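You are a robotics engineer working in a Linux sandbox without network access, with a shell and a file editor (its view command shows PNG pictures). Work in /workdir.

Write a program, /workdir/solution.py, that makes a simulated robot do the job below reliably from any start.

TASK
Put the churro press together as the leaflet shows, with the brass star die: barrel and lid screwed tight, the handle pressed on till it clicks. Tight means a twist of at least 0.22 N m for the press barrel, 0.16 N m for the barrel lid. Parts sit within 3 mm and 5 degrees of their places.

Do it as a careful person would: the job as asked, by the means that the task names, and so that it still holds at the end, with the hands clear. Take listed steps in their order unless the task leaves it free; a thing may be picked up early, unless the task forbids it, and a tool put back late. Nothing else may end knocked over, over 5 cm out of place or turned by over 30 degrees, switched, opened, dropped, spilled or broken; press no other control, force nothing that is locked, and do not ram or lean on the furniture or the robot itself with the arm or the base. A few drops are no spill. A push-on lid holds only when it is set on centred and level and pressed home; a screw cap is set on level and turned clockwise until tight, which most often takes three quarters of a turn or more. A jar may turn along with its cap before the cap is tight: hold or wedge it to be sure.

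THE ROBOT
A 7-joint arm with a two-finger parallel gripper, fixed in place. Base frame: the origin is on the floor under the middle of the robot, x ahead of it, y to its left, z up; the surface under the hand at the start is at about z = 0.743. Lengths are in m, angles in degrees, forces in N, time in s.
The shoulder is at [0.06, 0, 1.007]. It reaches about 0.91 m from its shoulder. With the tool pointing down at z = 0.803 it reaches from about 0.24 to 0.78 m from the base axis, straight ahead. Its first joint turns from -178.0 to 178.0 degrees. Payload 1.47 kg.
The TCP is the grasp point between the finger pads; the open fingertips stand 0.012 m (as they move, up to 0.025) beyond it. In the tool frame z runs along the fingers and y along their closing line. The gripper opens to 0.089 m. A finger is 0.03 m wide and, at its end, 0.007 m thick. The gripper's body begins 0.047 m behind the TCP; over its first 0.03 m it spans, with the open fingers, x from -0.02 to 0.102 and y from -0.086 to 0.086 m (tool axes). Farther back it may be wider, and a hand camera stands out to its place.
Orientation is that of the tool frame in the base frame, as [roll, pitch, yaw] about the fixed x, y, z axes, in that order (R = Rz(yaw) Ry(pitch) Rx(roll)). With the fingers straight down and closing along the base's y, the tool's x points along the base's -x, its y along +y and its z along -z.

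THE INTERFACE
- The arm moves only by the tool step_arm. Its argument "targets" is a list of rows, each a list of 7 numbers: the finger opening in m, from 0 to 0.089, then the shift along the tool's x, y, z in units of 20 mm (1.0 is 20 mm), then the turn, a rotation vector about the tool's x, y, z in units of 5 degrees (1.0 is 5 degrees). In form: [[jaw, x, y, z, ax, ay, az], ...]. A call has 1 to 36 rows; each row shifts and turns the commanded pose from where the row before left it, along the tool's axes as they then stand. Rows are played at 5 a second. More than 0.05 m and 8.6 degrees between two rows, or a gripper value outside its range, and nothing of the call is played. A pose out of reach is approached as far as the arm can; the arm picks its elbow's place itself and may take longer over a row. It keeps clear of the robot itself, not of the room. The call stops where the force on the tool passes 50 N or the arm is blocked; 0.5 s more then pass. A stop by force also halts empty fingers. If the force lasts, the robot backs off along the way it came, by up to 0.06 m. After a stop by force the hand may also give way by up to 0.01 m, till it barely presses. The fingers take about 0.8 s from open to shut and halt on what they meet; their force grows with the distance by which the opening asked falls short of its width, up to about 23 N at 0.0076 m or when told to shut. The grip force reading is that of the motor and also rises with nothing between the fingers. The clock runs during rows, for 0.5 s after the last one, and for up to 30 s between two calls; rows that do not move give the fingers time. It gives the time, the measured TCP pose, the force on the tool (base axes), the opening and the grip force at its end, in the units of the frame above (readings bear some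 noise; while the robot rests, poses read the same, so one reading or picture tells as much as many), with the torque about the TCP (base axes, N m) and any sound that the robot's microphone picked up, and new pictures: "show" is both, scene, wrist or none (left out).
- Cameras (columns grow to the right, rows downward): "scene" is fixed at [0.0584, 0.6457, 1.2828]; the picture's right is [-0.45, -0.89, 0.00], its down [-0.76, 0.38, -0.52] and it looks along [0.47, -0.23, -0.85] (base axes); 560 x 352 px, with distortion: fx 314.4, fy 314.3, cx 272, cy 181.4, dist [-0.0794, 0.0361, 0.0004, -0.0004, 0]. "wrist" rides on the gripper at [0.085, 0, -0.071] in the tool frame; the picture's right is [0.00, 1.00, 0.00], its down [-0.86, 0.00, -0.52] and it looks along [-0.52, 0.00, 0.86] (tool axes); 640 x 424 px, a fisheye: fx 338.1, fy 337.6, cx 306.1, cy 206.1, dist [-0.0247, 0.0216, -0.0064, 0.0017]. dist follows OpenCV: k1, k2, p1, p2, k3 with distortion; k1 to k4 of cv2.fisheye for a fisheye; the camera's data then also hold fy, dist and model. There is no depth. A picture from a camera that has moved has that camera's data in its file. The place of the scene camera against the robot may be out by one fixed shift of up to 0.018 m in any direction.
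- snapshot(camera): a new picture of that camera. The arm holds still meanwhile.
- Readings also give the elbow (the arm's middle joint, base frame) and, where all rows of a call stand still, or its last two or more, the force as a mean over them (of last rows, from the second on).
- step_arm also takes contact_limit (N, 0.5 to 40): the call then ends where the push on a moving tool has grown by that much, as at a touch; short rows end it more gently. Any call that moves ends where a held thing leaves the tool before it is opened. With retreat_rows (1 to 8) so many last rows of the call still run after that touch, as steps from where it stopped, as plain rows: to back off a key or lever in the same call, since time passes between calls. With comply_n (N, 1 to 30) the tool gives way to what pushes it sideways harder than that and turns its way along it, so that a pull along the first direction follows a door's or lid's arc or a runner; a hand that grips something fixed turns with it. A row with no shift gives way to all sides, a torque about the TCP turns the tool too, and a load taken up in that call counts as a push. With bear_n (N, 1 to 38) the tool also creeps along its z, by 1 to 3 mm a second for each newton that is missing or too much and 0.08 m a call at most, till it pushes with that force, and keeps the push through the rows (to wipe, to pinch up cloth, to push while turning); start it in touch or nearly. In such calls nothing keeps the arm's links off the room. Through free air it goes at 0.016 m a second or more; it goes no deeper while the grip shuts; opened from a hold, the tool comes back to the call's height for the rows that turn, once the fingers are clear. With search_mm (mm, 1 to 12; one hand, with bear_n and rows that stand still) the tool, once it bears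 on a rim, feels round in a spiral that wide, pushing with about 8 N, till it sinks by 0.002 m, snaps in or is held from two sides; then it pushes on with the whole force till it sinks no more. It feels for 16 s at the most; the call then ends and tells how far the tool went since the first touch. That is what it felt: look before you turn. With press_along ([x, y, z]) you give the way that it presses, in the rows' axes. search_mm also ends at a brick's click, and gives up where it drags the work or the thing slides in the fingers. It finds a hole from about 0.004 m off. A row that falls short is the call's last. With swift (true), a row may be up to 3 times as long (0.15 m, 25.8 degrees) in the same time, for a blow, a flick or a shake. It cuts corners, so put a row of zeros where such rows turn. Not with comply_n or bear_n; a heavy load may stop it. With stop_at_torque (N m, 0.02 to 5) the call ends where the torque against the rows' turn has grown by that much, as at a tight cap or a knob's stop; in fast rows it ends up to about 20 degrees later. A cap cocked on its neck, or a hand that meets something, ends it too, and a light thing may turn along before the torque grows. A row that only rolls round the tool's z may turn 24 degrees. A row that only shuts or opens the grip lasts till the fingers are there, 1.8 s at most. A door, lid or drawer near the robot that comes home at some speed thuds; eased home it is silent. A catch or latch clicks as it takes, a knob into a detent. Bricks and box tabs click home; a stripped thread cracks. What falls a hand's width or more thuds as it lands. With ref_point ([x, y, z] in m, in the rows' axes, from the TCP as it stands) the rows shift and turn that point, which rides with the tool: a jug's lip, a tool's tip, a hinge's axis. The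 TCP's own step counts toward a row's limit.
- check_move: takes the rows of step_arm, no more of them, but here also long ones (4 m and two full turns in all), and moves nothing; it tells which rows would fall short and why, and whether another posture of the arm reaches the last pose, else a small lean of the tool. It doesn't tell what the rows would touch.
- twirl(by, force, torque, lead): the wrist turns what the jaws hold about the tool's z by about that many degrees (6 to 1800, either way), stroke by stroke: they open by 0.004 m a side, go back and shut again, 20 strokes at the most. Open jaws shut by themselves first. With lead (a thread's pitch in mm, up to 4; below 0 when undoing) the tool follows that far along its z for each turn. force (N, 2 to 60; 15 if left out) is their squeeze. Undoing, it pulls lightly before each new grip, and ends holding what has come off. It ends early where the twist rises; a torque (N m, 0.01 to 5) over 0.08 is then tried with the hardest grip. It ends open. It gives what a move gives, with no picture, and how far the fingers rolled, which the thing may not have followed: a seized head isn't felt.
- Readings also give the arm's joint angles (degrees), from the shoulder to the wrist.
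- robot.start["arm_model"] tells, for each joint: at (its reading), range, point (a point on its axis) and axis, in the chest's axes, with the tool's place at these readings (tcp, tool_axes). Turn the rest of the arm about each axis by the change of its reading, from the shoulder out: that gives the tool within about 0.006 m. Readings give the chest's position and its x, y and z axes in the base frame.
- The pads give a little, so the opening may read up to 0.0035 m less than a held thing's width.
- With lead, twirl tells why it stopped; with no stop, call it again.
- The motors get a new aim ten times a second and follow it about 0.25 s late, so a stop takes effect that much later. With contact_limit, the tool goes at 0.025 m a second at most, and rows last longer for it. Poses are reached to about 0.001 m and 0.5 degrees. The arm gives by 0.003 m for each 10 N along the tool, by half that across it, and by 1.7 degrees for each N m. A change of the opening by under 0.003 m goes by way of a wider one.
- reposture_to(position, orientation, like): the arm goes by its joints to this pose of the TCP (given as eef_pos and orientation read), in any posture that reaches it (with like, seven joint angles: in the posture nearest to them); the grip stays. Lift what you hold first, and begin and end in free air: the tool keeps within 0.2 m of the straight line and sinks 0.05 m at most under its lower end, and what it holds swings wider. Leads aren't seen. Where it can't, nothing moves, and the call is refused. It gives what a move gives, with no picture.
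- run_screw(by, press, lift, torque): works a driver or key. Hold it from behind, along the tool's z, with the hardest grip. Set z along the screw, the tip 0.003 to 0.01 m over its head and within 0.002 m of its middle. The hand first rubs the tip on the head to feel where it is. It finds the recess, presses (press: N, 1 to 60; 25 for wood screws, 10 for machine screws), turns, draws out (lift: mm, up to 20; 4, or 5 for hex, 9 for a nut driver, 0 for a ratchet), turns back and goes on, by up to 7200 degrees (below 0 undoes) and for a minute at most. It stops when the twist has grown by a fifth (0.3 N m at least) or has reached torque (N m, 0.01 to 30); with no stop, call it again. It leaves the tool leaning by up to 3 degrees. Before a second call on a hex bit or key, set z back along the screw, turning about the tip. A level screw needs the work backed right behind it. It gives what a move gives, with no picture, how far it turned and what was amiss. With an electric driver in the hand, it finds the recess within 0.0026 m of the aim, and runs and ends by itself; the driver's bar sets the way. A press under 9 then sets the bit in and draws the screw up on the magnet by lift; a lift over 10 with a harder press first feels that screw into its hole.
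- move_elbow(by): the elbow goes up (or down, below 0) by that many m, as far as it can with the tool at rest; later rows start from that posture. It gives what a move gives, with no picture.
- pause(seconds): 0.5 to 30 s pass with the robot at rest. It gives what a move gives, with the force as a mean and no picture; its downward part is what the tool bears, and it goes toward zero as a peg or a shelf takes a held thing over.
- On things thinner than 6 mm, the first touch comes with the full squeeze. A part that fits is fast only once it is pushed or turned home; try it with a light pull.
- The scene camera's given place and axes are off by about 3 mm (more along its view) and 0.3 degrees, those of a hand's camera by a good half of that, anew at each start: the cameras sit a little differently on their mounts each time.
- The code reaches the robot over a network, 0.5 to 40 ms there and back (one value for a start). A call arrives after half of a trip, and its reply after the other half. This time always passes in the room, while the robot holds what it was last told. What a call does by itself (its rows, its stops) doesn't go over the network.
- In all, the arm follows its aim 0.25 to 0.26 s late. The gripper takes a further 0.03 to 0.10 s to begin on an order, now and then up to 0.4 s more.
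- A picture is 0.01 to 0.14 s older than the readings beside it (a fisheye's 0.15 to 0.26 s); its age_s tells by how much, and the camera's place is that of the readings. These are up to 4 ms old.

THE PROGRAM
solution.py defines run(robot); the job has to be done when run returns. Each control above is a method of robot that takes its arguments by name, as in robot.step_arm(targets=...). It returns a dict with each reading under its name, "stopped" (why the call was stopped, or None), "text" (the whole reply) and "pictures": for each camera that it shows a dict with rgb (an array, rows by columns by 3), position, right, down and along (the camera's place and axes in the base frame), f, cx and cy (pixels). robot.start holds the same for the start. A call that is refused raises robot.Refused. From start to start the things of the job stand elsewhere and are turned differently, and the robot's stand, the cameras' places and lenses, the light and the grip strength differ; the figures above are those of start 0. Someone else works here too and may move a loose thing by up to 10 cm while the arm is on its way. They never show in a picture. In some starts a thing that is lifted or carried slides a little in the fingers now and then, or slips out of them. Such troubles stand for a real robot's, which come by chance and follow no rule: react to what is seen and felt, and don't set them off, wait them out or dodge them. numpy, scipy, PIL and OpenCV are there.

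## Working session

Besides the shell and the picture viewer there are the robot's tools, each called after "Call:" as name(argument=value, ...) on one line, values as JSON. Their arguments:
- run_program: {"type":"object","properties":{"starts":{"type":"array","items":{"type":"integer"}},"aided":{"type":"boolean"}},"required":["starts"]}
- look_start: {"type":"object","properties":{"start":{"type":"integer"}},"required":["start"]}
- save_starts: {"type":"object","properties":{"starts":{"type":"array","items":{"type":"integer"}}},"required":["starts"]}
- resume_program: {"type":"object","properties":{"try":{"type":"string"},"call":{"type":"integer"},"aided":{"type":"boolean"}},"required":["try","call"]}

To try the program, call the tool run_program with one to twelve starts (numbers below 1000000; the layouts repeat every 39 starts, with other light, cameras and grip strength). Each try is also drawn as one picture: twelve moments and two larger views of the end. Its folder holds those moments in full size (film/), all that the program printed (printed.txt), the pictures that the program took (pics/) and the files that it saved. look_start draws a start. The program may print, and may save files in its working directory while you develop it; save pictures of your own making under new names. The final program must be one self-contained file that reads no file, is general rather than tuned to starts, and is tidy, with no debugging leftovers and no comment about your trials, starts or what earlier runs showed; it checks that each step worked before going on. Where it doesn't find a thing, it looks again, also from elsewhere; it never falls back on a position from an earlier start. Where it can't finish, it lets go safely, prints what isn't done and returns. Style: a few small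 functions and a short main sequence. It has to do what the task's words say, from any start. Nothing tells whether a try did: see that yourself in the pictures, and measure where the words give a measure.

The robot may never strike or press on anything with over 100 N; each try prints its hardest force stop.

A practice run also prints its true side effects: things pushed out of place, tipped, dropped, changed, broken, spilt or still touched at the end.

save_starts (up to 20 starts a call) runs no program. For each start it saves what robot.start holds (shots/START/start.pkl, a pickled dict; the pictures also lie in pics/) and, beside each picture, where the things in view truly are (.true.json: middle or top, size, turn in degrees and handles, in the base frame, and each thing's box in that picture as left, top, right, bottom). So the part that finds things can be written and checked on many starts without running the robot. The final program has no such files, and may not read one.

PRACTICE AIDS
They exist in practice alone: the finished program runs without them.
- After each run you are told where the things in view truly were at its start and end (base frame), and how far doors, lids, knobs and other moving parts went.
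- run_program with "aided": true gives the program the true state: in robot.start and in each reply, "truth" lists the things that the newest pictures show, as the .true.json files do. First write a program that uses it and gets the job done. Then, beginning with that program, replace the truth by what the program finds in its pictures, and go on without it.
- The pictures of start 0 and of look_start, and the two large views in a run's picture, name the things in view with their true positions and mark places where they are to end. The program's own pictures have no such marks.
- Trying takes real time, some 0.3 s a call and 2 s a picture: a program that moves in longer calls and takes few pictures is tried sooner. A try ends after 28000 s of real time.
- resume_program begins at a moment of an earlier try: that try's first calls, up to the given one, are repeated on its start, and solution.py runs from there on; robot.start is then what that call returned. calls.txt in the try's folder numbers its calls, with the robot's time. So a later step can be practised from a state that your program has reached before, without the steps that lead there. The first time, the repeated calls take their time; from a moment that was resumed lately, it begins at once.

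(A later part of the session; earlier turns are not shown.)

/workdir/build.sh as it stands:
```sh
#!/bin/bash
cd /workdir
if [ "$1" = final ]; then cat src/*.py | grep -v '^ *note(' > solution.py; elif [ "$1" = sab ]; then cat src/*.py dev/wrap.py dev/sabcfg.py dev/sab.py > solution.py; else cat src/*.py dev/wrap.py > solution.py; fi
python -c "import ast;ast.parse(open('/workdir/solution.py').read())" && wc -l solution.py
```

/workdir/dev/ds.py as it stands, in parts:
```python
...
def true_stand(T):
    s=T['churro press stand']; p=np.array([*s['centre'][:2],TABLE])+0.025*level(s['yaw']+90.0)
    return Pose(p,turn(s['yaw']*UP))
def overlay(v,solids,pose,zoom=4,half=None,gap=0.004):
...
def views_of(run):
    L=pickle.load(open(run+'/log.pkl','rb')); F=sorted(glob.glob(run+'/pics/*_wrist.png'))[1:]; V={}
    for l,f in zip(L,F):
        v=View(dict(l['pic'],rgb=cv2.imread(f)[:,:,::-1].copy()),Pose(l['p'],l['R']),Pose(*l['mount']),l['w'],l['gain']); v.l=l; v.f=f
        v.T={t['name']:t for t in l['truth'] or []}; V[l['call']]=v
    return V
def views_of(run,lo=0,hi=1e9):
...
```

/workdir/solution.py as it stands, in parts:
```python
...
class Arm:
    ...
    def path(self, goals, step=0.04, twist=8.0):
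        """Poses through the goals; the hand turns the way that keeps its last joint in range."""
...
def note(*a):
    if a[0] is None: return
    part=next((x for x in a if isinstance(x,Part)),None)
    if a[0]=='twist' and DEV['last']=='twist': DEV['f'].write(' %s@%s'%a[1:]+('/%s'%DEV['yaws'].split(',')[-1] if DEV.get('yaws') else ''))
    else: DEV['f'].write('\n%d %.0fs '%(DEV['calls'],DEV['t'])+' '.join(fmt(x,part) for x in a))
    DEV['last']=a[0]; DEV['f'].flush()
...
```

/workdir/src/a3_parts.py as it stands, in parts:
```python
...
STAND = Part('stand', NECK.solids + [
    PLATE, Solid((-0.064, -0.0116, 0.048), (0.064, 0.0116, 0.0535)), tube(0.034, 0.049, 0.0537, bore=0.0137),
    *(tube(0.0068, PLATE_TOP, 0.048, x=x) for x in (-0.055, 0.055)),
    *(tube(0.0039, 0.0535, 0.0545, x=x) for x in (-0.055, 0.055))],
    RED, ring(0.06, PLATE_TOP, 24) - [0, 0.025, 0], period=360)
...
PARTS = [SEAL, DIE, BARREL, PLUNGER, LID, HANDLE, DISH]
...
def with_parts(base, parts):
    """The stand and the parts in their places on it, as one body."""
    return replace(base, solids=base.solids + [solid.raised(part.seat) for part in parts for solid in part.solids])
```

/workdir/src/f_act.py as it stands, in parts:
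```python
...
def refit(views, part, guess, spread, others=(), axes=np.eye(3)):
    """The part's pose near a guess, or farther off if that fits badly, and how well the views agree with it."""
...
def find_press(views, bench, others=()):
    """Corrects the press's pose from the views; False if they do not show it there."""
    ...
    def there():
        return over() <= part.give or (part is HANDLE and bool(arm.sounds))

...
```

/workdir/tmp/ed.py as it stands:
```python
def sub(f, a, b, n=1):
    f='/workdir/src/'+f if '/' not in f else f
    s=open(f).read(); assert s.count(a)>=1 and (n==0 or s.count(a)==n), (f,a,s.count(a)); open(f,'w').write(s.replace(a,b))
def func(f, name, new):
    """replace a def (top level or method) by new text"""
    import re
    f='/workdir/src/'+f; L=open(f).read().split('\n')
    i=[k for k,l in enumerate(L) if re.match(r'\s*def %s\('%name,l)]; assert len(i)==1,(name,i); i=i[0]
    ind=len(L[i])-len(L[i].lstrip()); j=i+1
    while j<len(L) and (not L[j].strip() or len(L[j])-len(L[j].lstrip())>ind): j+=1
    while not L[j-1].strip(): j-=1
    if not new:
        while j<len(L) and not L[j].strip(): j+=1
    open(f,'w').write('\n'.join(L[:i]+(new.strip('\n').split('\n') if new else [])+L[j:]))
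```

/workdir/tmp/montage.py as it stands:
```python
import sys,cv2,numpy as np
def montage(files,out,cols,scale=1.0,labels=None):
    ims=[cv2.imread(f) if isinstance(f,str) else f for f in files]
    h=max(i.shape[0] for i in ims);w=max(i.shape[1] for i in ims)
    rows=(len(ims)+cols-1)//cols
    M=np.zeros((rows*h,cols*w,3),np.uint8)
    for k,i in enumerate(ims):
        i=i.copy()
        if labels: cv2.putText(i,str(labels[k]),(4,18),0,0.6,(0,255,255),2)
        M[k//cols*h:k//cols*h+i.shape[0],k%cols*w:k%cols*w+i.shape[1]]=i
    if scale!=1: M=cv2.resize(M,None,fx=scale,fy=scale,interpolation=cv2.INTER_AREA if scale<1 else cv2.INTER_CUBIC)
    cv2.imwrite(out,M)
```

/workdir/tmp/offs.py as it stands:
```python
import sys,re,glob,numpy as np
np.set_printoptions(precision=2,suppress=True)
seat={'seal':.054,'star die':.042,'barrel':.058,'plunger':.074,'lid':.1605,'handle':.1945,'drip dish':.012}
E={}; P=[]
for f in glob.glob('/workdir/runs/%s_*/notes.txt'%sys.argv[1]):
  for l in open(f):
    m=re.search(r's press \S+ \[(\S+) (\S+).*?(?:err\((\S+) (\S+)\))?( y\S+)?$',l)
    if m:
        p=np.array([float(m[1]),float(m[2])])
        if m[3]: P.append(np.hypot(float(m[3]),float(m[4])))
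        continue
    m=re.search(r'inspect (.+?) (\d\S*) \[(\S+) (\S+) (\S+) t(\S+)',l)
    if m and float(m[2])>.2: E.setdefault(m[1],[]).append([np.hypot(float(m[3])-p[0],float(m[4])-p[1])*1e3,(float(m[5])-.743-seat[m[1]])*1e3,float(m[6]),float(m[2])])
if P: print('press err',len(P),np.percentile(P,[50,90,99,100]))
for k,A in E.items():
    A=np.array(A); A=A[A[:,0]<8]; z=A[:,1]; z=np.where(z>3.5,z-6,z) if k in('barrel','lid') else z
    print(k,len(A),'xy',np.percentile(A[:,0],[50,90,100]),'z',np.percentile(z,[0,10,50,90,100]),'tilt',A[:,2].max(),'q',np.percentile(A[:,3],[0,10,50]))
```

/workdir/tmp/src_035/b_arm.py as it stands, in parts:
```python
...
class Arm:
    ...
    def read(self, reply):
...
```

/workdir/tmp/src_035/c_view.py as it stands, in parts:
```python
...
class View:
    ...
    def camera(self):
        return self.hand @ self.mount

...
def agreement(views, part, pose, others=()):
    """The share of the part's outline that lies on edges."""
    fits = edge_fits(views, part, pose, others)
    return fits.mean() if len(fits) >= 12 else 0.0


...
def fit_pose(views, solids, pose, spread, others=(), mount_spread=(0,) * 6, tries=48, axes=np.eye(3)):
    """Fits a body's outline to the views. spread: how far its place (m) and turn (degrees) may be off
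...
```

Call:
run_program(starts=[270,309,200,247,272,273,274,275], aided=true)

```text
start 270: the program ran to its end; ended at 1559 s after 1114 calls; force stops 0; side effects: none; picture: runs/036_start270/film.png
truly, at the start (base frame, m): churro press stand middle [0.355, 0.48, 0.776], turned 171.0 degrees; barrel seal middle [0.376, 0.285, 0.75], turned -36.0 degrees; star die middle [0.187, 0.596, 0.759], turned 4.0 degrees; press plunger middle [0.064, 0.4, 0.808], turned -74.0 degrees; drip dish middle [0.314, 0.14, 0.75], turned -88.0 degrees; press barrel middle [0.272, 0.645, 0.798], turned -134.0 degrees; barrel lid middle [0.233, 0.282, 0.754], turned 171.0 degrees; wooden handle middle [0.547, 0.346, 0.753], turned -156.0 degrees; round die middle [0.162, 0.459, 0.763], turned -45.0 degrees
truly, at the end (base frame, m): churro press stand middle [0.356, 0.479, 0.776], turned 169.0 degrees; barrel seal middle [0.351, 0.455, 0.799], turned -42.0 degrees; drip dish middle [0.351, 0.453, 0.763], turned -85.0 degrees; press barrel middle [0.351, 0.454, 0.856], turned -152.0 degrees; barrel lid middle [0.351, 0.454, 0.915], turned 178.0 degrees; wooden handle middle [0.35, 0.455, 0.948], turned -11.0 degrees; round die middle [0.162, 0.459, 0.763], turned -45.0 degrees; churro press leaflet middle [0.559, 0.641, 0.873], turned -54.0 degrees
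truly, parts that move: brown carton right bottom flap turns from 90 (shut) to 0 (open) degrees: -0 at the start, -0 to -0 on the way, -0 at the end; brown carton right top flap turns from 90 (shut) to 0 (open) degrees: -0 at the start, -0 to -0 on the way, -0 at the end
Taking stock again: a move fell short: stopped in row 13: the held thing left the tool; the commanded pose is now the measured one
Taking stock again: a move fell short: stopped in row 8: the held thing left the tool; the commanded pose is now the measured one
Taking stock again: the handle has to be stood up first
Taking stock again: the handle would not go in
Taking stock again: a move fell short: stopped in row 7: the held thing left the tool; the commanded pose is now the measured one
Taking stock again: the handle did not come up with the hand
The churro press is put together.

start 309: the program ran to its end; ended at 1121 s after 887 calls; force stops 0; side effects: none; picture: runs/036_start309/film.png
truly, at the start (base frame, m): churro press stand middle [0.355, 0.48, 0.776], turned 171.0 degrees; barrel seal middle [0.376, 0.285, 0.75], turned -36.0 degrees; star die middle [0.187, 0.596, 0.759], turned 4.0 degrees; press plunger middle [0.064, 0.4, 0.808], turned -74.0 degrees; drip dish middle [0.314, 0.14, 0.75], turned -88.0 degrees; press barrel middle [0.272, 0.645, 0.798], turned -134.0 degrees; barrel lid middle [0.233, 0.282, 0.754], turned 171.0 degrees; wooden handle middle [0.547, 0.346, 0.753], turned -156.0 degrees; short divider middle [0.728, 0.147, 0.77], turned 45.0 degrees; churro press leaflet middle [0.559, 0.641, 0.873], turned -54.0 degrees; short divider middle [0.754, 0.122, 0.77], turned 45.0 degrees; round die middle [0.162, 0.459, 0.763], turned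 -45.0 degrees; short divider middle [0.779, 0.096, 0.77], turned 45.0 degrees
truly, at the end (base frame, m): churro press stand middle [0.355, 0.48, 0.776], turned 170.0 degrees; barrel seal middle [0.35, 0.455, 0.799], turned -41.0 degrees; drip dish middle [0.35, 0.454, 0.763], turned -68.0 degrees; press barrel middle [0.35, 0.455, 0.856], turned -149.0 degrees; barrel lid middle [0.35, 0.455, 0.915], turned 175.0 degrees; wooden handle middle [0.351, 0.455, 0.948], turned 170.0 degrees; round die middle [0.162, 0.459, 0.763], turned -45.0 degrees; churro press leaflet middle [0.559, 0.641, 0.873], turned -54.0 degrees
truly, parts that move: brown carton right top flap turns from 90 (shut) to 0 (open) degrees: -0 at the start, -0 to -0 on the way, -0 at the end; brown carton right bottom flap turns from 90 (shut) to 0 (open) degrees: -0 at the start, -0 to -0 on the way, -0 at the end
Taking stock again: the drip dish is not where it was
The churro press is put together.

start 200: the program ran to its end; ended at 890 s after 668 calls; force stops 0; side effects: none; picture: runs/036_start200/film.png
truly, at the start (base frame, m): churro press stand middle [0.366, 0.494, 0.776], turned -56.0 degrees; barrel seal middle [0.419, 0.268, 0.745], turned -22.0 degrees; star die middle [0.234, 0.276, 0.759], turned -168.0 degrees; press plunger middle [0.165, 0.704, 0.806], turned -70.0 degrees; drip dish middle [0.549, 0.325, 0.751], turned -51.0 degrees; press barrel middle [0.165, 0.347, 0.798], turned -57.0 degrees; barrel lid middle [0.347, 0.161, 0.754], turned -130.0 degrees; wooden handle middle [0.506, 0.427, 0.753], turned -36.0 degrees; round die middle [0.162, 0.459, 0.763], turned -45.0 degrees
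truly, at the end (base frame, m): churro press stand middle [0.366, 0.495, 0.776], turned -57.0 degrees; barrel seal middle [0.387, 0.508, 0.799], turned -25.0 degrees; drip dish middle [0.387, 0.509, 0.763], turned -30.0 degrees; press barrel middle [0.387, 0.508, 0.856], turned -73.0 degrees; barrel lid middle [0.387, 0.508, 0.915], turned -129.0 degrees; wooden handle middle [0.387, 0.508, 0.948], turned -57.0 degrees; churro press leaflet middle [0.552, 0.653, 0.873], turned -47.0 degrees; round die middle [0.162, 0.459, 0.763], turned -45.0 degrees
truly, parts that move: brown carton right top flap turns from 90 (shut) to 0 (open) degrees: -0 at the start, -0 to -0 on the way, -0 at the end; brown carton right wall turns from 90 (shut) to 0 (open) degrees: 2 at the start, 2 to 2 on the way, 2 at the end
Taking stock again: the plunger is not where it was
The churro press is put together.

start 247: the program ran to its end; ended at 1152 s after 880 calls; force stops 0; side effects: none; picture: runs/036_start247/film.png
truly, at the start (base frame, m): churro press stand middle [0.405, 0.593, 0.776], turned -45.0 degrees; barrel seal middle [0.386, 0.368, 0.753], turned -49.0 degrees; star die middle [0.207, 0.816, 0.756], turned 52.0 degrees; press plunger middle [0.081, 0.576, 0.809], turned -85.0 degrees; drip dish middle [0.449, 0.321, 0.751], turned -43.0 degrees; press barrel middle [0.265, 0.684, 0.798], turned -11.0 degrees; barrel lid middle [0.296, 0.521, 0.754], turned 101.0 degrees; wooden handle middle [0.5, 0.514, 0.753], turned 82.0 degrees; round die middle [0.197, 0.565, 0.763], turned -45.0 degrees; scourer pack middle [0.024, 0.696, 0.757], turned 48.0 degrees; tablet pack middle [-0.043, 0.756, 0.758], turned 43.0 degrees; descaler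 tub middle [0.103, 0.779, 0.76], turned -39.0 degrees
truly, at the end (base frame, m): churro press stand middle [0.399, 0.556, 0.776], turned -64.0 degrees; barrel seal middle [0.42, 0.567, 0.799], turned -47.0 degrees; press barrel middle [0.421, 0.567, 0.856], turned -23.0 degrees; barrel lid middle [0.421, 0.567, 0.915], turned 100.0 degrees; wooden handle middle [0.421, 0.567, 0.948], turned 116.0 degrees; churro press leaflet middle [0.549, 0.797, 0.873], turned -40.0 degrees; round die middle [0.197, 0.565, 0.763], turned -45.0 degrees
truly, parts that move: brown carton back top flap turns from 90 (shut) to 0 (open) degrees: 0 at the start, 0 to 0 on the way, 0 at the end; brown carton back wall turns from 90 (shut) to 0 (open) degrees: 178 at the start, 178 to 178 on the way, 178 at the end; brown carton right top flap turns from 90 (shut) to 0 (open) degrees: -0 at the start, -0 to -0 on the way, -0 at the end; brown carton right wall turns from 90 (shut) to 0 (open) degrees: 2 at the start, 2 to 2 on the way, 2 at the end; brown carton back bottom flap turns from 90 (shut) to 0 (open) degrees: 0 at the start, 0 to 0 on the way, 0 at the end; brown carton right bottom flap turns from 90 (shut) to 0 (open) degrees: -0 at the start, -0 to -0 on the way, -0 at the end
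Taking stock again: let go
The churro press is put together.

start 272: the program ran to its end; ended at 940 s after 701 calls; force stops 0; side effects: none; picture: runs/036_start272/film.png
truly, at the start (base frame, m): churro press stand middle [0.316, 0.58, 0.776], turned -47.0 degrees; barrel seal middle [0.26, 0.448, 0.745], turned -54.0 degrees; star die middle [0.081, 0.503, 0.759], turned -136.0 degrees; press plunger middle [0.181, 0.667, 0.809], turned -175.0 degrees; drip dish middle [0.482, 0.412, 0.751], turned -6.0 degrees; press barrel middle [0.184, 0.79, 0.798], turned 174.0 degrees; barrel lid middle [0.388, 0.456, 0.754], turned 178.0 degrees; wooden handle middle [0.185, 0.389, 0.753], turned 116.0 degrees
truly, at the end (base frame, m): churro press stand middle [0.317, 0.58, 0.776], turned -48.0 degrees; barrel seal middle [0.335, 0.597, 0.799], turned -57.0 degrees; drip dish middle [0.336, 0.597, 0.763], turned 49.0 degrees; press barrel middle [0.335, 0.597, 0.856], turned 178.0 degrees; barrel lid middle [0.335, 0.597, 0.915], turned 175.0 degrees; wooden handle middle [0.335, 0.596, 0.948], turned 132.0 degrees; churro press leaflet middle [0.476, 0.747, 0.873], turned -47.0 degrees; round die middle [0.127, 0.565, 0.763], turned -45.0 degrees
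truly, parts that move: brown carton right top flap turns from 90 (shut) to 0 (open) degrees: -0 at the start, -0 to -0 on the way, -0 at the end; brown carton right wall turns from 90 (shut) to 0 (open) degrees: 2 at the start, 2 to 2 on the way, 2 at the end
Taking stock again: the star die is not where it was
Taking stock again: the barrel is not where it was
The churro press is put together.

start 273: the program ran to its end; ended at 972 s after 759 calls; force stops 0; side effects: none; picture: runs/036_start273/film.png
truly, at the start (base frame, m): churro press stand middle [0.359, 0.443, 0.776], turned -46.0 degrees; barrel seal middle [0.318, 0.302, 0.75], turned -54.0 degrees; star die middle [0.053, 0.429, 0.758], turned 117.0 degrees; press plunger middle [0.171, 0.699, 0.806], turned -155.0 degrees; drip dish middle [0.158, 0.329, 0.751], turned -65.0 degrees; press barrel middle [0.209, 0.405, 0.798], turned -139.0 degrees; barrel lid middle [0.448, 0.316, 0.754], turned 5.0 degrees; wooden handle middle [0.305, 0.194, 0.753], turned 121.0 degrees
truly, at the end (base frame, m): churro press stand middle [0.359, 0.443, 0.776], turned -47.0 degrees; barrel seal middle [0.377, 0.46, 0.799], turned -53.0 degrees; drip dish middle [0.378, 0.461, 0.763], turned 75.0 degrees; press barrel middle [0.377, 0.46, 0.856], turned -153.0 degrees; barrel lid middle [0.377, 0.46, 0.915], turned 8.0 degrees; wooden handle middle [0.377, 0.46, 0.948], turned 133.0 degrees; churro press leaflet middle [0.489, 0.707, 0.873], turned -44.0 degrees; round die middle [0.162, 0.459, 0.763], turned -45.0 degrees
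truly, parts that move: brown carton right bottom flap turns from 90 (shut) to 0 (open) degrees: -0 at the start, -0 to -0 on the way, -0 at the end; brown carton right wall turns from 90 (shut) to 0 (open) degrees: 2 at the start, 2 to 2 on the way, 2 at the end; brown carton right top flap turns from 90 (shut) to 0 (open) degrees: -0 at the start, -0 to -0 on the way, -0 at the end
The churro press is put together.

start 274: the program ran to its end; ended at 988 s after 774 calls; force stops 0; side effects: none; picture: runs/036_start274/film.png
truly, at the start (base frame, m): churro press stand middle [0.389, 0.378, 0.776], turned 148.0 degrees; barrel seal middle [0.484, 0.259, 0.753], turned -45.0 degrees; star die middle [0.303, 0.598, 0.759], turned 177.0 degrees; press plunger middle [0.5, 0.585, 0.809], turned -20.0 degrees; drip dish middle [0.537, 0.198, 0.751], turned -50.0 degrees; press barrel middle [0.329, 0.696, 0.797], turned 116.0 degrees; barrel lid middle [0.554, 0.44, 0.754], turned -99.0 degrees; wooden handle middle [0.439, 0.197, 0.753], turned 151.0 degrees; short divider middle [0.87, 0.147, 0.77], turned 45.0 degrees
truly, at the end (base frame, m): churro press stand middle [0.39, 0.376, 0.776], turned 146.0 degrees; barrel seal middle [0.376, 0.354, 0.799], turned -45.0 degrees; drip dish middle [0.375, 0.354, 0.763], turned -2.0 degrees; press barrel middle [0.376, 0.355, 0.856], turned 106.0 degrees; barrel lid middle [0.376, 0.355, 0.915], turned -93.0 degrees; wooden handle middle [0.375, 0.355, 0.948], turned 146.0 degrees; round die middle [0.303, 0.459, 0.763], turned -45.0 degrees
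truly, parts that move: brown carton right bottom flap turns from 90 (shut) to 0 (open) degrees: -0 at the start, -0 to -0 on the way, -0 at the end; brown carton right wall turns from 90 (shut) to 0 (open) degrees: 2 at the start, 2 to 2 on the way, 2 at the end; brown carton right top flap turns from 90 (shut) to 0 (open) degrees: -0 at the start, -0 to -0 on the way, -0 at the end
Taking stock again: the star die is not where it was
The churro press is put together.

start 275: the program ran to its end; ended at 856 s after 670 calls; force stops 0; side effects: none; picture: runs/036_start275/film.png
truly, at the start (base frame, m): churro press stand middle [0.536, 0.048, 0.776], turned -87.0 degrees; barrel seal middle [0.375, -0.083, 0.753], turned -94.0 degrees; star die middle [0.601, 0.278, 0.759], turned 150.0 degrees; press plunger middle [0.548, 0.196, 0.809], turned -12.0 degrees; drip dish middle [0.341, -0.197, 0.751], turned -112.0 degrees; press barrel middle [0.599, -0.105, 0.798], turned 7.0 degrees; barrel lid middle [0.337, 0.002, 0.754], turned 96.0 degrees; wooden handle middle [0.499, -0.149, 0.753], turned -113.0 degrees; scourer pack middle [0.359, 0.375, 0.757], turned 3.0 degrees; round die middle [0.389, 0.16, 0.763], turned -90.0 degrees; descaler tub middle [0.474, 0.378, 0.76], turned -84.0 degrees; tablet pack middle [0.354, 0.465, 0.758], turned -2.0 degrees; test strip pack middle [0.474, 0.465, 0.752], turned 1.0 degrees; rinse aid bottle middle [0.574, 0.46, 0.773], turned -86.0 degrees
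truly, at the end (base frame, m): churro press stand middle [0.535, 0.048, 0.776], turned -87.0 degrees; barrel seal middle [0.561, 0.049, 0.799], turned -82.0 degrees; drip dish middle [0.561, 0.049, 0.763], turned 172.0 degrees; press barrel middle [0.56, 0.049, 0.856], turned -3.0 degrees; barrel lid middle [0.56, 0.049, 0.915], turned 99.0 degrees; wooden handle middle [0.56, 0.049, 0.948], turned -87.0 degrees; churro press leaflet middle [0.806, 0.043, 0.873], turned -91.0 degrees; round die middle [0.389, 0.16, 0.763], turned -90.0 degrees
truly, parts that move: brown carton right top flap turns from 90 (shut) to 0 (open) degrees: -0 at the start, -0 to -0 on the way, -0 at the end
The churro press is put together.
```

```bash
cd /workdir; for s in 309 200; do echo == $s; grep -E "SABOT|TROUBLE|found (drip|plunger)|located (drip|plunger)" runs/036_start$s/notes.txt | cut -c1-150; done; echo == 270; grep -E "TROUBLE|handle|found drip|STOP" runs/036_start270/notes.txt | cut -c1-190; python tmp/offs.py 036
```

```text
== 309
16 17s found plunger 0.6349 [0.0682 0.4054 0.7418 t4.3 y44.5] err(0.8 1.7 -0.3) T t5 y-74.0
16 17s SABOTAGE fool drip dish
16 17s found drip dish 0.35 [0.1594 0.4601 0.7436 t6.7 y0.2] err(-153.7 319.9 2.1) T t3 y-88.0
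488 572s located plunger 0.6869 [0.0676 0.4035 0.7414 t4.6 y44.5] err(-0.2 -0.1 -0.8) T t5 y-74.0
494 577s located plunger 0.7299 [0.0675 0.4036 0.7412 t4.6 y44.5] err(-0.2 -0.2 -1.0) T t5 y-74.0
733 893s located drip dish 0.1768 [0.1639 0.4559 0.7547 t0.0 y-0.3] err(-150.1 315.9 13.2) T t3 y-88.0
733 893s TROUBLE the drip dish is not where it was
751 915s found drip dish 0.4772 [0.3136 0.1402 0.7404 t2.4 y45.0] err(-0.5 -0.1 -1.1) T t3 y-88.0
763 938s located drip dish 0.6686 [0.3150 0.1403 0.7413 t4.2 y45.0] err(0.7 -0.3 -0.2) T t3 y-88.0
769 947s located drip dish 0.5681 [0.3148 0.1402 0.7414 t3.3 y45.0] err(0.5 -0.1 -0.1) T t3 y-88.0
== 200
16 16s SABOTAGE fool plunger
16 16s found plunger 0.35 [0.1635 0.4553 0.7424 t4.8 y0.0] err(-3.4 -243.5 2.1) T t0 y-70.0
16 16s SABOTAGE fool drip dish
16 16s found drip dish 0.35 [0.5441 0.3337 0.7447 t1.8 y0.0] err(-5.0 9.0 2.2) T t0 y-51.0
281 348s located plunger 0.1301 [0.1638 0.4493 0.7433 t10.0 y0.2] err(-0.7 -243.2 2.3) T t0 y-70.0
281 348s TROUBLE the plunger is not where it was
299 367s found plunger 0.6626 [0.1660 0.7031 0.7421 t0.2 y45.0] err(1.1 -1.1 2.1) T t0 y-70.0
299 367s refound drip dish 0.5299 [0.5484 0.3258 0.7423 t1.7 y45.0] err(-0.4 0.6 -0.2) T t0 y-51.0
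315 391s located plunger 0.7141 [0.1653 0.7041 0.7395 t0.0 y45.0] err(0.3 0.1 -0.5) T t0 y-70.0
322 397s located plunger 0.675 [0.1656 0.7040 0.7390 t0.0 y45.0] err(0.6 0.0 -1.0) T t0 y-70.0
547 701s located drip dish 0.6853 [0.5491 0.3255 0.7433 t0.0 y45.0] err(0.1 0.5 0.8) T t0 y-51.0
553 707s located drip dish 0.6455 [0.5489 0.3255 0.7430 t0.0 y45.0] err(-0.1 0.5 0.5) T t0 y-51.0
== 270
16 16s found handle 0.4168 [0.5517 0.3480 0.7435 t12.1 y-154.8] err(2.5 1.6 0.7) T t0 y-156.0
16 16s found drip dish 0.3193 [0.3121 0.1474 0.7408 t1.3 y45.0] err(-1.8 7.3 -0.7) T t3 y-88.0
366 440s STOP row 13: the held thing left the tool [0.231, 0.281, 0.963]
366 440s TROUBLE a move fell short: row 13: the held thing left the tool
385 460s refound handle 0.5306 [0.5488 0.3457 0.7430 t2.4 y-156.2] err(1.6 0.1 0.5) T t0 y-156.0
385 460s refound drip dish 0.4629 [0.3130 0.1429 0.7433 t1.2 y45.0] err(-1.1 2.8 1.8) T t3 y-88.0
519 663s located handle 0.4847 [0.5473 0.3464 0.7427 t0.0 y-155.7] err(0.3 0.4 0.2) T t0 y-156.0
519 663s plan handle 0.3 0
526 671s located handle 0.4899 [0.5473 0.3464 0.7428 t0.0 y-155.7] err(0.3 0.4 0.3) T t0 y-156.0
547 692s STOP row 8: the held thing left the tool [0.548, 0.35, 0.89]
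547 692s TROUBLE a move fell short: row 8: the held thing left the tool
553 702s truth wooden handle [0.547, 0.346, 0.753] -> [0.558, 0.328, 0.754] tilt 90
565 712s refound drip dish 0.5335 [0.3145 0.1412 0.7427 t3.5 y44.9] err(0.3 0.7 1.2) T t3 y-88.0
565 712s refound handle 0.3505 [0.5570 0.3291 0.7445 t1.9 y-154.9] err(-0.7 1.0 0.9) T t90 y-155.0
588 755s located handle 0.5038 [0.5571 0.3289 0.7438 t0.0 y-154.7] err(-0.9 0.9 0.3) T t90 y-155.0
588 755s twin handle 170.4 [0.5569 0.3289 0.7443 t0.0 y-154.7] err(-1.1 0.9 0.8) T t90 y-155.0
588 755s twin handle 206.6 [0.5609 0.3207 0.7533 t89.3 y-154.9] err(-1.5 2.2 -0.6) T t90 y-155.0
588 755s twin handle 137.2 [0.5572 0.3291 0.7625 t178.9 y-154.9] err(-0.9 0.9 -2.0) T t90 y-155.0
588 755s twin handle 229.8 [0.5532 0.3373 0.7534 t90.1 y-154.9] err(-0.3 -0.2 -0.6) T t90 y-155.0
588 755s plan handle inf None
588 755s rescue handle 61.5 90
594 765s located handle 0.3329 [0.5532 0.3374 0.7537 t90.3 y-155.1] err(-0.4 -0.1 -0.3) T t90 y-155.0
613 784s TROUBLE the handle has to be stood up first
613 784s rest handle 27.81 [0.4402 0.2765 0.7905 t90.0 y30.0] err(-126.8 -56.7 36.5) T t90 y-155.0
626 807s truth wooden handle [0.558, 0.328, 0.754] -> [0.432, 0.269, 0.791] tilt 90
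638 818s refound drip dish 0.5264 [0.3145 0.1400 0.7420 t2.5 y45.0] err(0.3 -0.3 0.5) T t3 y-88.0
638 818s refound handle 0.2909 [0.4379 0.2777 0.7922 t90.4 y176.6] err(-0.0 -0.0 1.1) T t90 y-120.0
660 860s located handle 0.3969 [0.4372 0.2781 0.7903 t89.9 y102.9] err(-0.2 0.0 -0.6) T t90 y-120.0
660 860s twin handle 141.6 [0.4370 0.2781 0.7905 t90.1 y179.2] err(-0.1 -0.1 -0.5) T t90 y-120.0
660 860s twin handle 76.49 [0.4247 0.2738 0.7903 t89.7 y127.1] err(2.2 0.4 -0.6) T t90 y-120.0
660 860s twin handle 127.8 [0.4282 0.2621 0.7905 t89.9 y169.0] err(1.3 2.3 -0.5) T t90 y-120.0
660 860s twin handle 68.05 [0.4412 0.2662 0.7908 t90.3 y131.3] err(-0.4 1.6 -0.3) T t90 y-120.0
660 860s plan handle 18.6 68
666 871s located handle 0.4357 [0.4370 0.2782 0.7905 t90.1 y-131.7] err(-0.1 -0.0 -0.5) T t90 y-120.0
684 893s held handle 0.6384 [0.3493 0.4541 0.9794 t0.2 y-10.6] err(-1.7 1.1 0.9) T t1 y-11.0 (-1.1 0.2 0.9)
693 903s lowered handle 0.01225 (-0.2 0.7 0.2) row 4: contact
694 920s searched handle 0.01212 (-1.8 0.9 5.1) None
695 922s lowered handle 0.01209 (-0.8 0.8 2.6) row 3: contact
701 926s held handle 0.6677 [0.3578 0.4522 0.9788 t0.2 y-10.8] err(-2.2 1.2 0.3) T t0 y-11.0 (-0.3 0.1 0.3)
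710 936s lowered handle 0.01225 (0.2 0.7 0.2) row 4: contact
711 953s searched handle 0.01238 (-1.5 0.6 5.0) None
712 954s lowered handle 0.01228 (-0.6 -0.2 0.8) row 3: contact
717 957s held handle 0.644 [0.3569 0.4527 0.9787 t0.7 y-11.3] err(-2.0 0.9 1.2) T t1 y-11.0 (-0.1 0.2 0.1)
726 967s lowered handle 0.01225 (-0.2 1.2 0.1) row 4: contact
727 984s searched handle 0.01203 (0.7 0.2 5.3) None
728 986s lowered handle 0.01243 (0.5 0.2 3.4) row 3: contact
733 989s held handle 0.6338 [0.3563 0.4537 0.9790 t0.5 y-10.7] err(-1.7 0.6 0.5) T t1 y-10.0 (0.1 -0.1 -0.1)
742 999s lowered handle 0.01224 (-0.1 -0.8 0.5) row 4: contact
743 1016s searched handle 0.01241 (-1.3 -0.8 5.0) None
744 1017s lowered handle 0.01225 (-0.9 -0.5 2.3) row 3: contact
749 1020s held handle 0.624 [0.3575 0.4514 0.9785 t0.3 y-10.6] err(-1.5 0.4 1.0) T t1 y-10.0 (0.2 -0.0 -0.3)
751 1026s lowered handle 0.01234 (0.2 1.4 0.1) row 4: contact
752 1043s searched handle 0.01202 (1.1 -0.7 3.8) None
753 1044s lowered handle 0.01203 (-0.3 -0.1 1.7) row 3: contact
753 1044s TROUBLE the handle would not go in
753 1044s rest handle 28.17 [0.4266 0.2815 0.7905 t90.0 y120.0] err(72.8 -178.6 -197.5) T t1 y-10.0
765 1068s truth wooden handle [0.359, 0.451, 0.988] -> [0.43, 0.276, 0.791] tilt 90
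777 1078s refound drip dish 0.5261 [0.3144 0.1405 0.7417 t3.1 y44.9] err(0.3 0.0 0.2) T t3 y-88.0
777 1078s refound handle 0.3118 [0.4392 0.2706 0.7914 t90.0 y-120.3] err(0.2 -0.0 0.4) T t90 y151.0
799 1121s located handle 0.3333 [0.4395 0.2709 0.7901 t90.4 y117.2] err(0.4 0.1 -1.0) T t90 y151.0
799 1121s twin handle 131.7 [0.4393 0.2713 0.7905 t90.4 y116.3] err(-0.1 -0.0 -0.5) T t90 y151.0
799 1121s twin handle 52.83 [0.4345 0.2833 0.7904 t90.0 y40.9] err(0.6 -2.5 -0.6) T t90 y151.0
799 1121s twin handle 100.6 [0.4229 0.2794 0.7904 t89.7 y111.3] err(2.3 -1.3 -0.5) T t90 y151.0
799 1121s twin handle 57.54 [0.4275 0.2665 0.7903 t90.0 y-42.7] err(1.6 0.2 -0.7) T t90 y151.0
799 1121s plan handle 7 45
805 1135s located handle 0.3196 [0.4393 0.2713 0.7910 t90.6 y150.9] err(-0.1 0.1 -0.1) T t90 y151.0
826 1155s STOP row 7: the held thing left the tool [0.419, 0.284, 0.911]
826 1155s TROUBLE a move fell short: row 7: the held thing left the tool
832 1167s truth wooden handle [0.43, 0.276, 0.791] -> [0.489, 0.277, 0.753] tilt 0
844 1177s refound drip dish 0.4905 [0.3146 0.1402 0.7417 t3.3 y44.9] err(0.4 -0.2 0.2) T t3 y-88.0
844 1177s refound handle 0.5047 [0.4893 0.2771 0.7434 t2.3 y179.4] err(0.7 0.3 0.9) T t0 y-1.0
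866 1216s located handle 0.5864 [0.4893 0.2775 0.7423 t0.0 y179.7] err(0.3 0.5 -0.2) T t0 y-1.0
866 1216s twin handle 217.5 [0.4895 0.2774 0.7426 t0.0 y179.5] err(0.5 0.4 0.1) T t0 y-1.0
866 1216s twin handle 163.3 [0.4895 0.2683 0.7515 t89.8 y179.4] err(0.6 1.8 -1.5) T t0 y-1.0
866 1216s twin handle 188.2 [0.4896 0.2775 0.7610 t179.3 y179.1] err(0.5 0.5 -2.5) T t0 y-1.0
866 1216s twin handle 149.4 [0.4897 0.2865 0.7517 t90.9 y179.4] err(0.6 -1.0 -1.4) T t0 y-1.0
866 1216s plan handle 0.4 0
872 1226s located handle 0.5328 [0.4896 0.2775 0.7427 t0.0 y179.4] err(0.6 0.5 0.2) T t0 y-1.0
891 1245s STOP row 4: the held thing left the tool [0.489, 0.278, 0.801]
891 1245s TROUBLE the handle did not come up with the hand
909 1268s refound drip dish 0.5218 [0.3147 0.1397 0.7409 t3.0 y45.0] err(0.5 -0.7 -0.6) T t3 y-88.0
909 1268s refound handle 0.4873 [0.4889 0.2761 0.7432 t3.0 y178.2] err(0.4 0.3 0.7) T t0 y-1.0
930 1305s located handle 0.589 [0.4891 0.2766 0.7423 t0.0 y179.0] err(0.1 0.6 -0.2) T t0 y-1.0
930 1305s twin handle 226.1 [0.4890 0.2768 0.7426 t0.0 y178.9] err(0.0 0.8 0.1) T t0 y-1.0
930 1305s twin handle 175.7 [0.4888 0.2676 0.7512 t87.7 y179.0] err(0.0 2.0 -1.4) T t0 y-1.0
930 1305s twin handle 198.5 [0.4890 0.2767 0.7609 t179.9 y178.9] err(-0.0 0.7 -2.6) T t0 y-1.0
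930 1305s twin handle 177.6 [0.4891 0.2857 0.7519 t91.9 y179.0] err(-0.0 -0.7 -1.5) T t0 y-1.0
930 1305s plan handle 0.2 0
936 1314s located handle 0.5588 [0.4889 0.2768 0.7427 t0.0 y179.0] err(-0.1 0.8 0.2) T t0 y-1.0
955 1336s held handle 0.5566 [0.3514 0.4533 0.9810 t1.1 y169.6] err(1.2 0.4 1.5) T t0 y-10.0 (1.2 0.2 -1.8)
964 1346s lowered handle 0.00129 (0.1 -0.2 -1.3) row 7: contact
972 1353s truth wooden handle [0.35, 0.453, 0.99] -> [0.35, 0.455, 0.948] tilt 0
977 1358s inspect handle 0.5642 [0.3504 0.4546 0.9368 t0.0 y169.2] err(0.4 -0.4 -0.7) T t0 y-11.0
1113 1556s inspect handle 0.6268 [0.3505 0.4545 0.9361 t0.0 y169.5] err(0.5 -0.5 -1.4) T t0 y-11.0
press err 166 [0.5  0.81 6.79 7.14]
seal 8 xy [0.7  1.12 1.14] z [-1.7  -1.7  -1.1   0.43  0.5 ] tilt 0.0 q [0.5  0.52 0.61]
star die 8 xy [0.34 0.74 0.81] z [-1.   -1.   -0.35 -0.01  0.2 ] tilt 0.0 q [0.58 0.58 0.62]
barrel 20 xy [0.22 0.42 0.54] z [-0.9 -0.8 -0.5 -0.1  0.2] tilt 0.0 q [0.54 0.56 0.61]
plunger 8 xy [0.57 0.77 0.99] z [-0.8  -0.59  0.35  0.73  0.8 ] tilt 0.0 q [0.45 0.46 0.52]
lid 16 xy [0.2  0.29 0.3 ] z [-1.4  -1.25 -0.95 -0.8  -0.7 ] tilt 0.0 q [0.59 0.6  0.67]
handle 16 xy [0.5  0.71 0.76] z [-1.4  -1.1  -0.7  -0.05  0.  ] tilt 0.0 q [0.46 0.51 0.56]
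drip dish 8 xy [0.9  1.14 1.2 ] z [-0.8  -0.73 -0.4  -0.17 -0.1 ] tilt 0.0 q [0.38 0.39 0.44]
```

```bash
cd /workdir && awk '$1>=500 && $1<=780' runs/036_start270/notes.txt | grep -E "press|stand" | cut -c1-170; cat > tmp/p270.py <<'EOF'
exec(open('/workdir/dev/ds.py').read())
V=views_of('036_start270',680,750); ims=[]
for c,v in V.items():
    S=true_stand(v.T); P=with_parts(STAND,PARTS[:5])
    print(c,S.p,v.hand.p,v.hand.axis,v.camera.p,agreement([v],P,S))
    for sc in (1,3,7):
        pose,q=fit_pose([v],P.solids,S,np.multiply((0.001,0.001,0,0,0,1),sc)); print('  ',sc,(pose.p-S.p)*1e3,q)
    ims.append(overlay(v,P.solids,S,zoom=2,half=170))
cv2.imwrite('/workdir/tmp/a.png',np.hstack(ims[:2]))
EOF
python tmp/p270.py
```

```text
509 648s press 0.5351 [0.3508 0.4547 0.7430 t0.0 y169.4] err(-0.4 0.2) y169.0
565 712s stand 0.286 [0.3510 0.4548 0.7430 t0.0 y169.4] err(-0.2 0.3) y169.0
638 818s stand 0.2718 [0.3508 0.4543 0.7430 t0.0 y169.5] err(-0.4 -0.2) y169.0
684 893s press 0.2829 [0.3568 0.4520 0.7430 t0.0 y169.5] err(5.5 -2.4) y169.0
701 926s press 0.2542 [0.3583 0.4531 0.7430 t0.0 y169.5] err(7.0 -1.4) y169.0
717 957s press 0.2708 [0.3566 0.4537 0.7430 t0.0 y169.5] err(5.4 -0.8) y169.0
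733 989s press 0.2891 [0.3576 0.4519 0.7430 t0.0 y169.5] err(6.4 -2.5) y169.0
749 1020s press 0.3093 [0.3575 0.4521 0.7430 t0.0 y169.5] err(6.3 -2.4) y169.0
777 1078s stand 0.2792 [0.3509 0.4544 0.7430 t0.0 y169.4] err(-0.3 -0.1) y169.0
684 [0.3512 0.4545 0.743 ] [0.3667 0.4504 0.996 ] [-0.9099  0.1713 -0.3778] [0.4706 0.4311 0.9424] 0.18366396222878664
   1 [ 0.7408 -0.1806 -0.    ] 0.22589747815718927
   3 [ 5.7673 -2.545  -0.    ] 0.2891290397089089
   7 [ 5.9785 -2.6611 -0.    ] 0.29803475008329894
701 [0.3512 0.4545 0.743 ] [0.3756 0.4484 0.9953] [-0.9085  0.175  -0.3794] [0.4796 0.429  0.9418] 0.1201849115903396
   1 [ 1.5634 -0.3908 -0.    ] 0.23394926643207473
   3 [ 1.8271 -0.4619 -0.    ] 0.22943766478558525
   7 [ 7.3112 -1.3889 -0.    ] 0.2510855027392497
717 [0.3512 0.4545 0.743 ] [0.3749 0.4492 0.9952] [-0.909   0.169  -0.3809] [0.4791 0.4307 0.9419] 0.2106150895759095
   1 [ 0.7554 -0.1927 -0.    ] 0.24342608450510025
   3 [ 4.936  -0.6313 -0.    ] 0.2860080861897573
   7 [ 5.062 -0.657 -0.   ] 0.2867489921363755
733 [0.3512 0.4545 0.743 ] [0.3741 0.4501 0.9954] [-0.9116  0.1636 -0.3772] [0.4784 0.4334 0.9417] 0.17417694081975896
   1 [ 0.7775 -0.3651 -0.    ] 0.24111377846828794
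   3 [ 1.0803 -0.4569 -0.    ] 0.2420437209627403
   7 [ 6.4238 -2.5565 -0.    ] 0.2957039358016038
749 [0.3512 0.4545 0.743 ] [0.375  0.4481 0.995 ] [-0.9117  0.1578 -0.3793] [0.4793 0.4308 0.9415] 0.19578136540105961
   1 [ 0.9686 -0.2086 -0.    ] 0.2334516483742179
   3 [ 6.1603 -2.3801 -0.    ] 0.30381017301586727
   7 [ 6.2188 -2.3837 -0.    ] 0.3060305508310461
```

View /workdir/tmp/a.png

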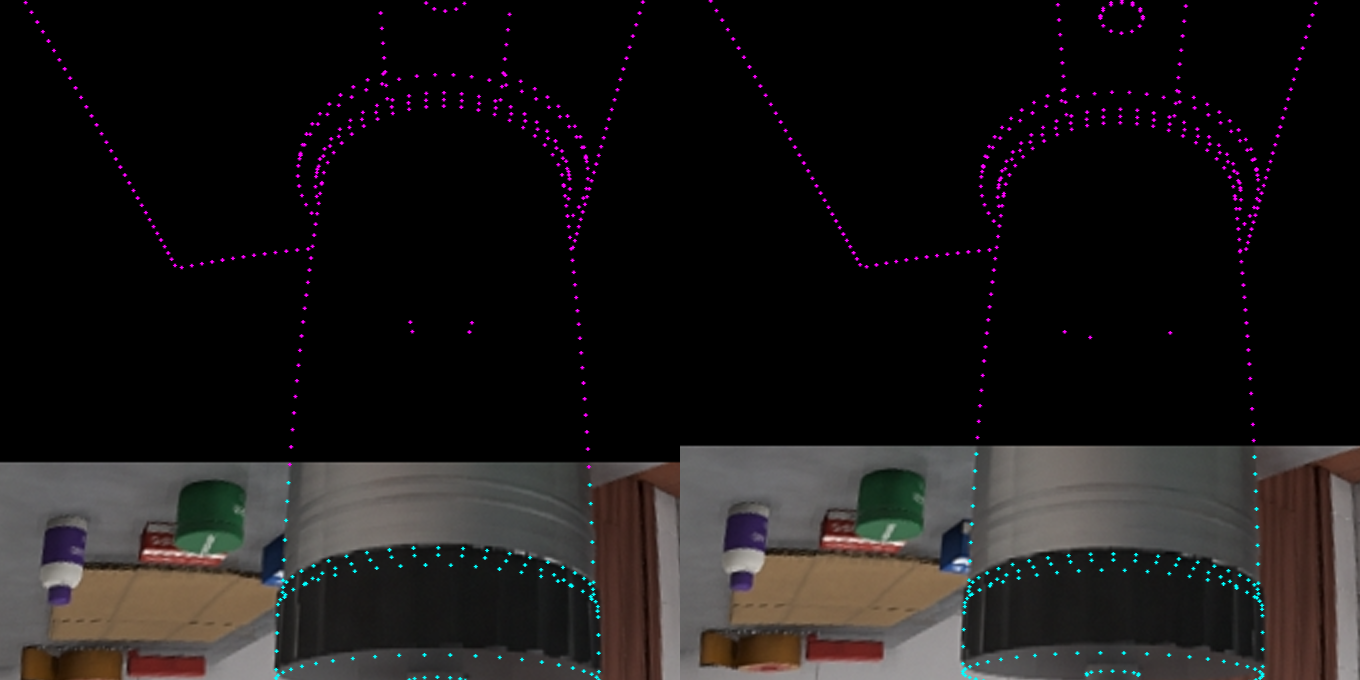

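```bash
cd /workdir && python - <<'EOF'
import glob,re,numpy as np
rows=[];allq=[]
for f in sorted(glob.glob('/workdir/runs/0[23]*/notes.txt')):
    if int(f.split('/')[3][:3])<25: continue
    prev=None
    for l in open(f):
        m=re.search(r' (press|stand|calibrated) ([\d.]+ )?\[([\d.-]+) ([\d.-]+) [^\]]*\] err\(([\d.-]+) ([\d.-]+)\)',l)
        if not m: continue
        p=np.array([float(m[3]),float(m[4])]); q=float(m[2] or 1); e=np.hypot(float(m[5]),float(m[6]))
        if m[1]=='press' and prev is not None:
            j=np.linalg.norm(p-prev)*1e3; allq.append(q)
            if q>0.18 and (j>2 or q<0.36 or e>1.8): rows.append((f.split('/')[3],l.split()[0],round(q,2),'jump',round(j,1),'err',round(e,1)))
        if q>0.25 or m[1]!='press': prev=p
print(len(allq),np.percentile(allq,[1,2,5,50]))
for r in rows: print(*r)
EOF
```

```text
1467 [0.332124 0.383364 0.4059   0.4965  ]
025_start17 215 0.53 jump 11.7 err 0.7
025_start25 916 0.36 jump 1.0 err 1.3
025_start26 637 0.33 jump 0.4 err 0.7
026_start28 568 0.45 jump 1.9 err 1.8
026_start28 684 0.33 jump 0.6 err 1.0
026_start31 640 0.36 jump 1.6 err 1.6
026_start34 65 0.56 jump 33.3 err 0.4
026_start34 1015 0.33 jump 1.2 err 1.7
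026_start37 697 0.39 jump 1.9 err 1.9
026_start37 733 0.4 jump 0.4 err 2.4
026_start37 743 0.47 jump 2.4 err 0.1
029_start112 55 0.58 jump 33.5 err 0.4
029_start45 100 0.58 jump 2.2 err 0.7
029_start47 729 0.31 jump 4.1 err 4.7
029_start47 747 0.55 jump 4.2 err 0.5
029_start52 65 0.58 jump 42.8 err 0.4
030_start57 414 0.22 jump 0.3 err 1.1
030_start57 419 0.19 jump 0.5 err 1.3
030_start58 600 0.22 jump 1.6 err 1.4
030_start58 605 0.4 jump 4.0 err 3.8
030_start58 624 0.53 jump 3.5 err 0.6
030_start84 70 0.55 jump 33.9 err 0.4
032_start208 62 0.59 jump 34.6 err 0.2
032_start212 70 0.59 jump 8.4 err 0.4
034_start240 62 0.58 jump 36.1 err 0.2
034_start243 63 0.61 jump 19.9 err 0.7
034_start243 374 0.36 jump 0.2 err 0.8
034_start247 68 0.59 jump 43.6 err 0.4
034_start251 68 0.6 jump 9.1 err 0.3
036_start247 68 0.6 jump 44.2 err 0.5
036_start247 715 0.22 jump 0.9 err 0.6
036_start270 684 0.28 jump 6.4 err 6.0
036_start270 701 0.25 jump 1.9 err 7.1
036_start270 717 0.27 jump 1.8 err 5.5
036_start270 733 0.29 jump 2.1 err 6.9
036_start270 749 0.31 jump 0.2 err 6.7
036_start274 364 0.46 jump 2.1 err 0.9
036_start309 793 0.33 jump 0.1 err 0.6
```

```bash
cd /workdir && cat > tmp/e37.py <<'EOF'
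import sys
sys.path.insert(0,'/workdir/tmp')
from ed import *
func('f_act.py','find_press','''def find_press(views, bench, others=()):
    """Corrects the press's pose from the views, though not far on a weak fit; False if they do not show it there."""
    pose, quality = refit(views, with_parts(STAND, bench.fitted), bench.stand, (0.001, 0.001, 0, 0, 0, 1), others)
    note('press', quality, pose)
    if quality > (0.25 if np.linalg.norm(pose.p - bench.stand.p) < 0.0025 else 0.42):
        bench.stand = pose
    return quality > 0.25 and np.linalg.norm(pose.p - bench.stand.p) < 0.01
''')
EOF
python tmp/e37.py && ./build.sh final && python tmp/lint.py; cp solution.py tmp/final_037.py; cp -r src tmp/src_037; grep -nE "note\b|truth|open\(|pickle|import os" solution.py
```

```text
1661 solution.py
```

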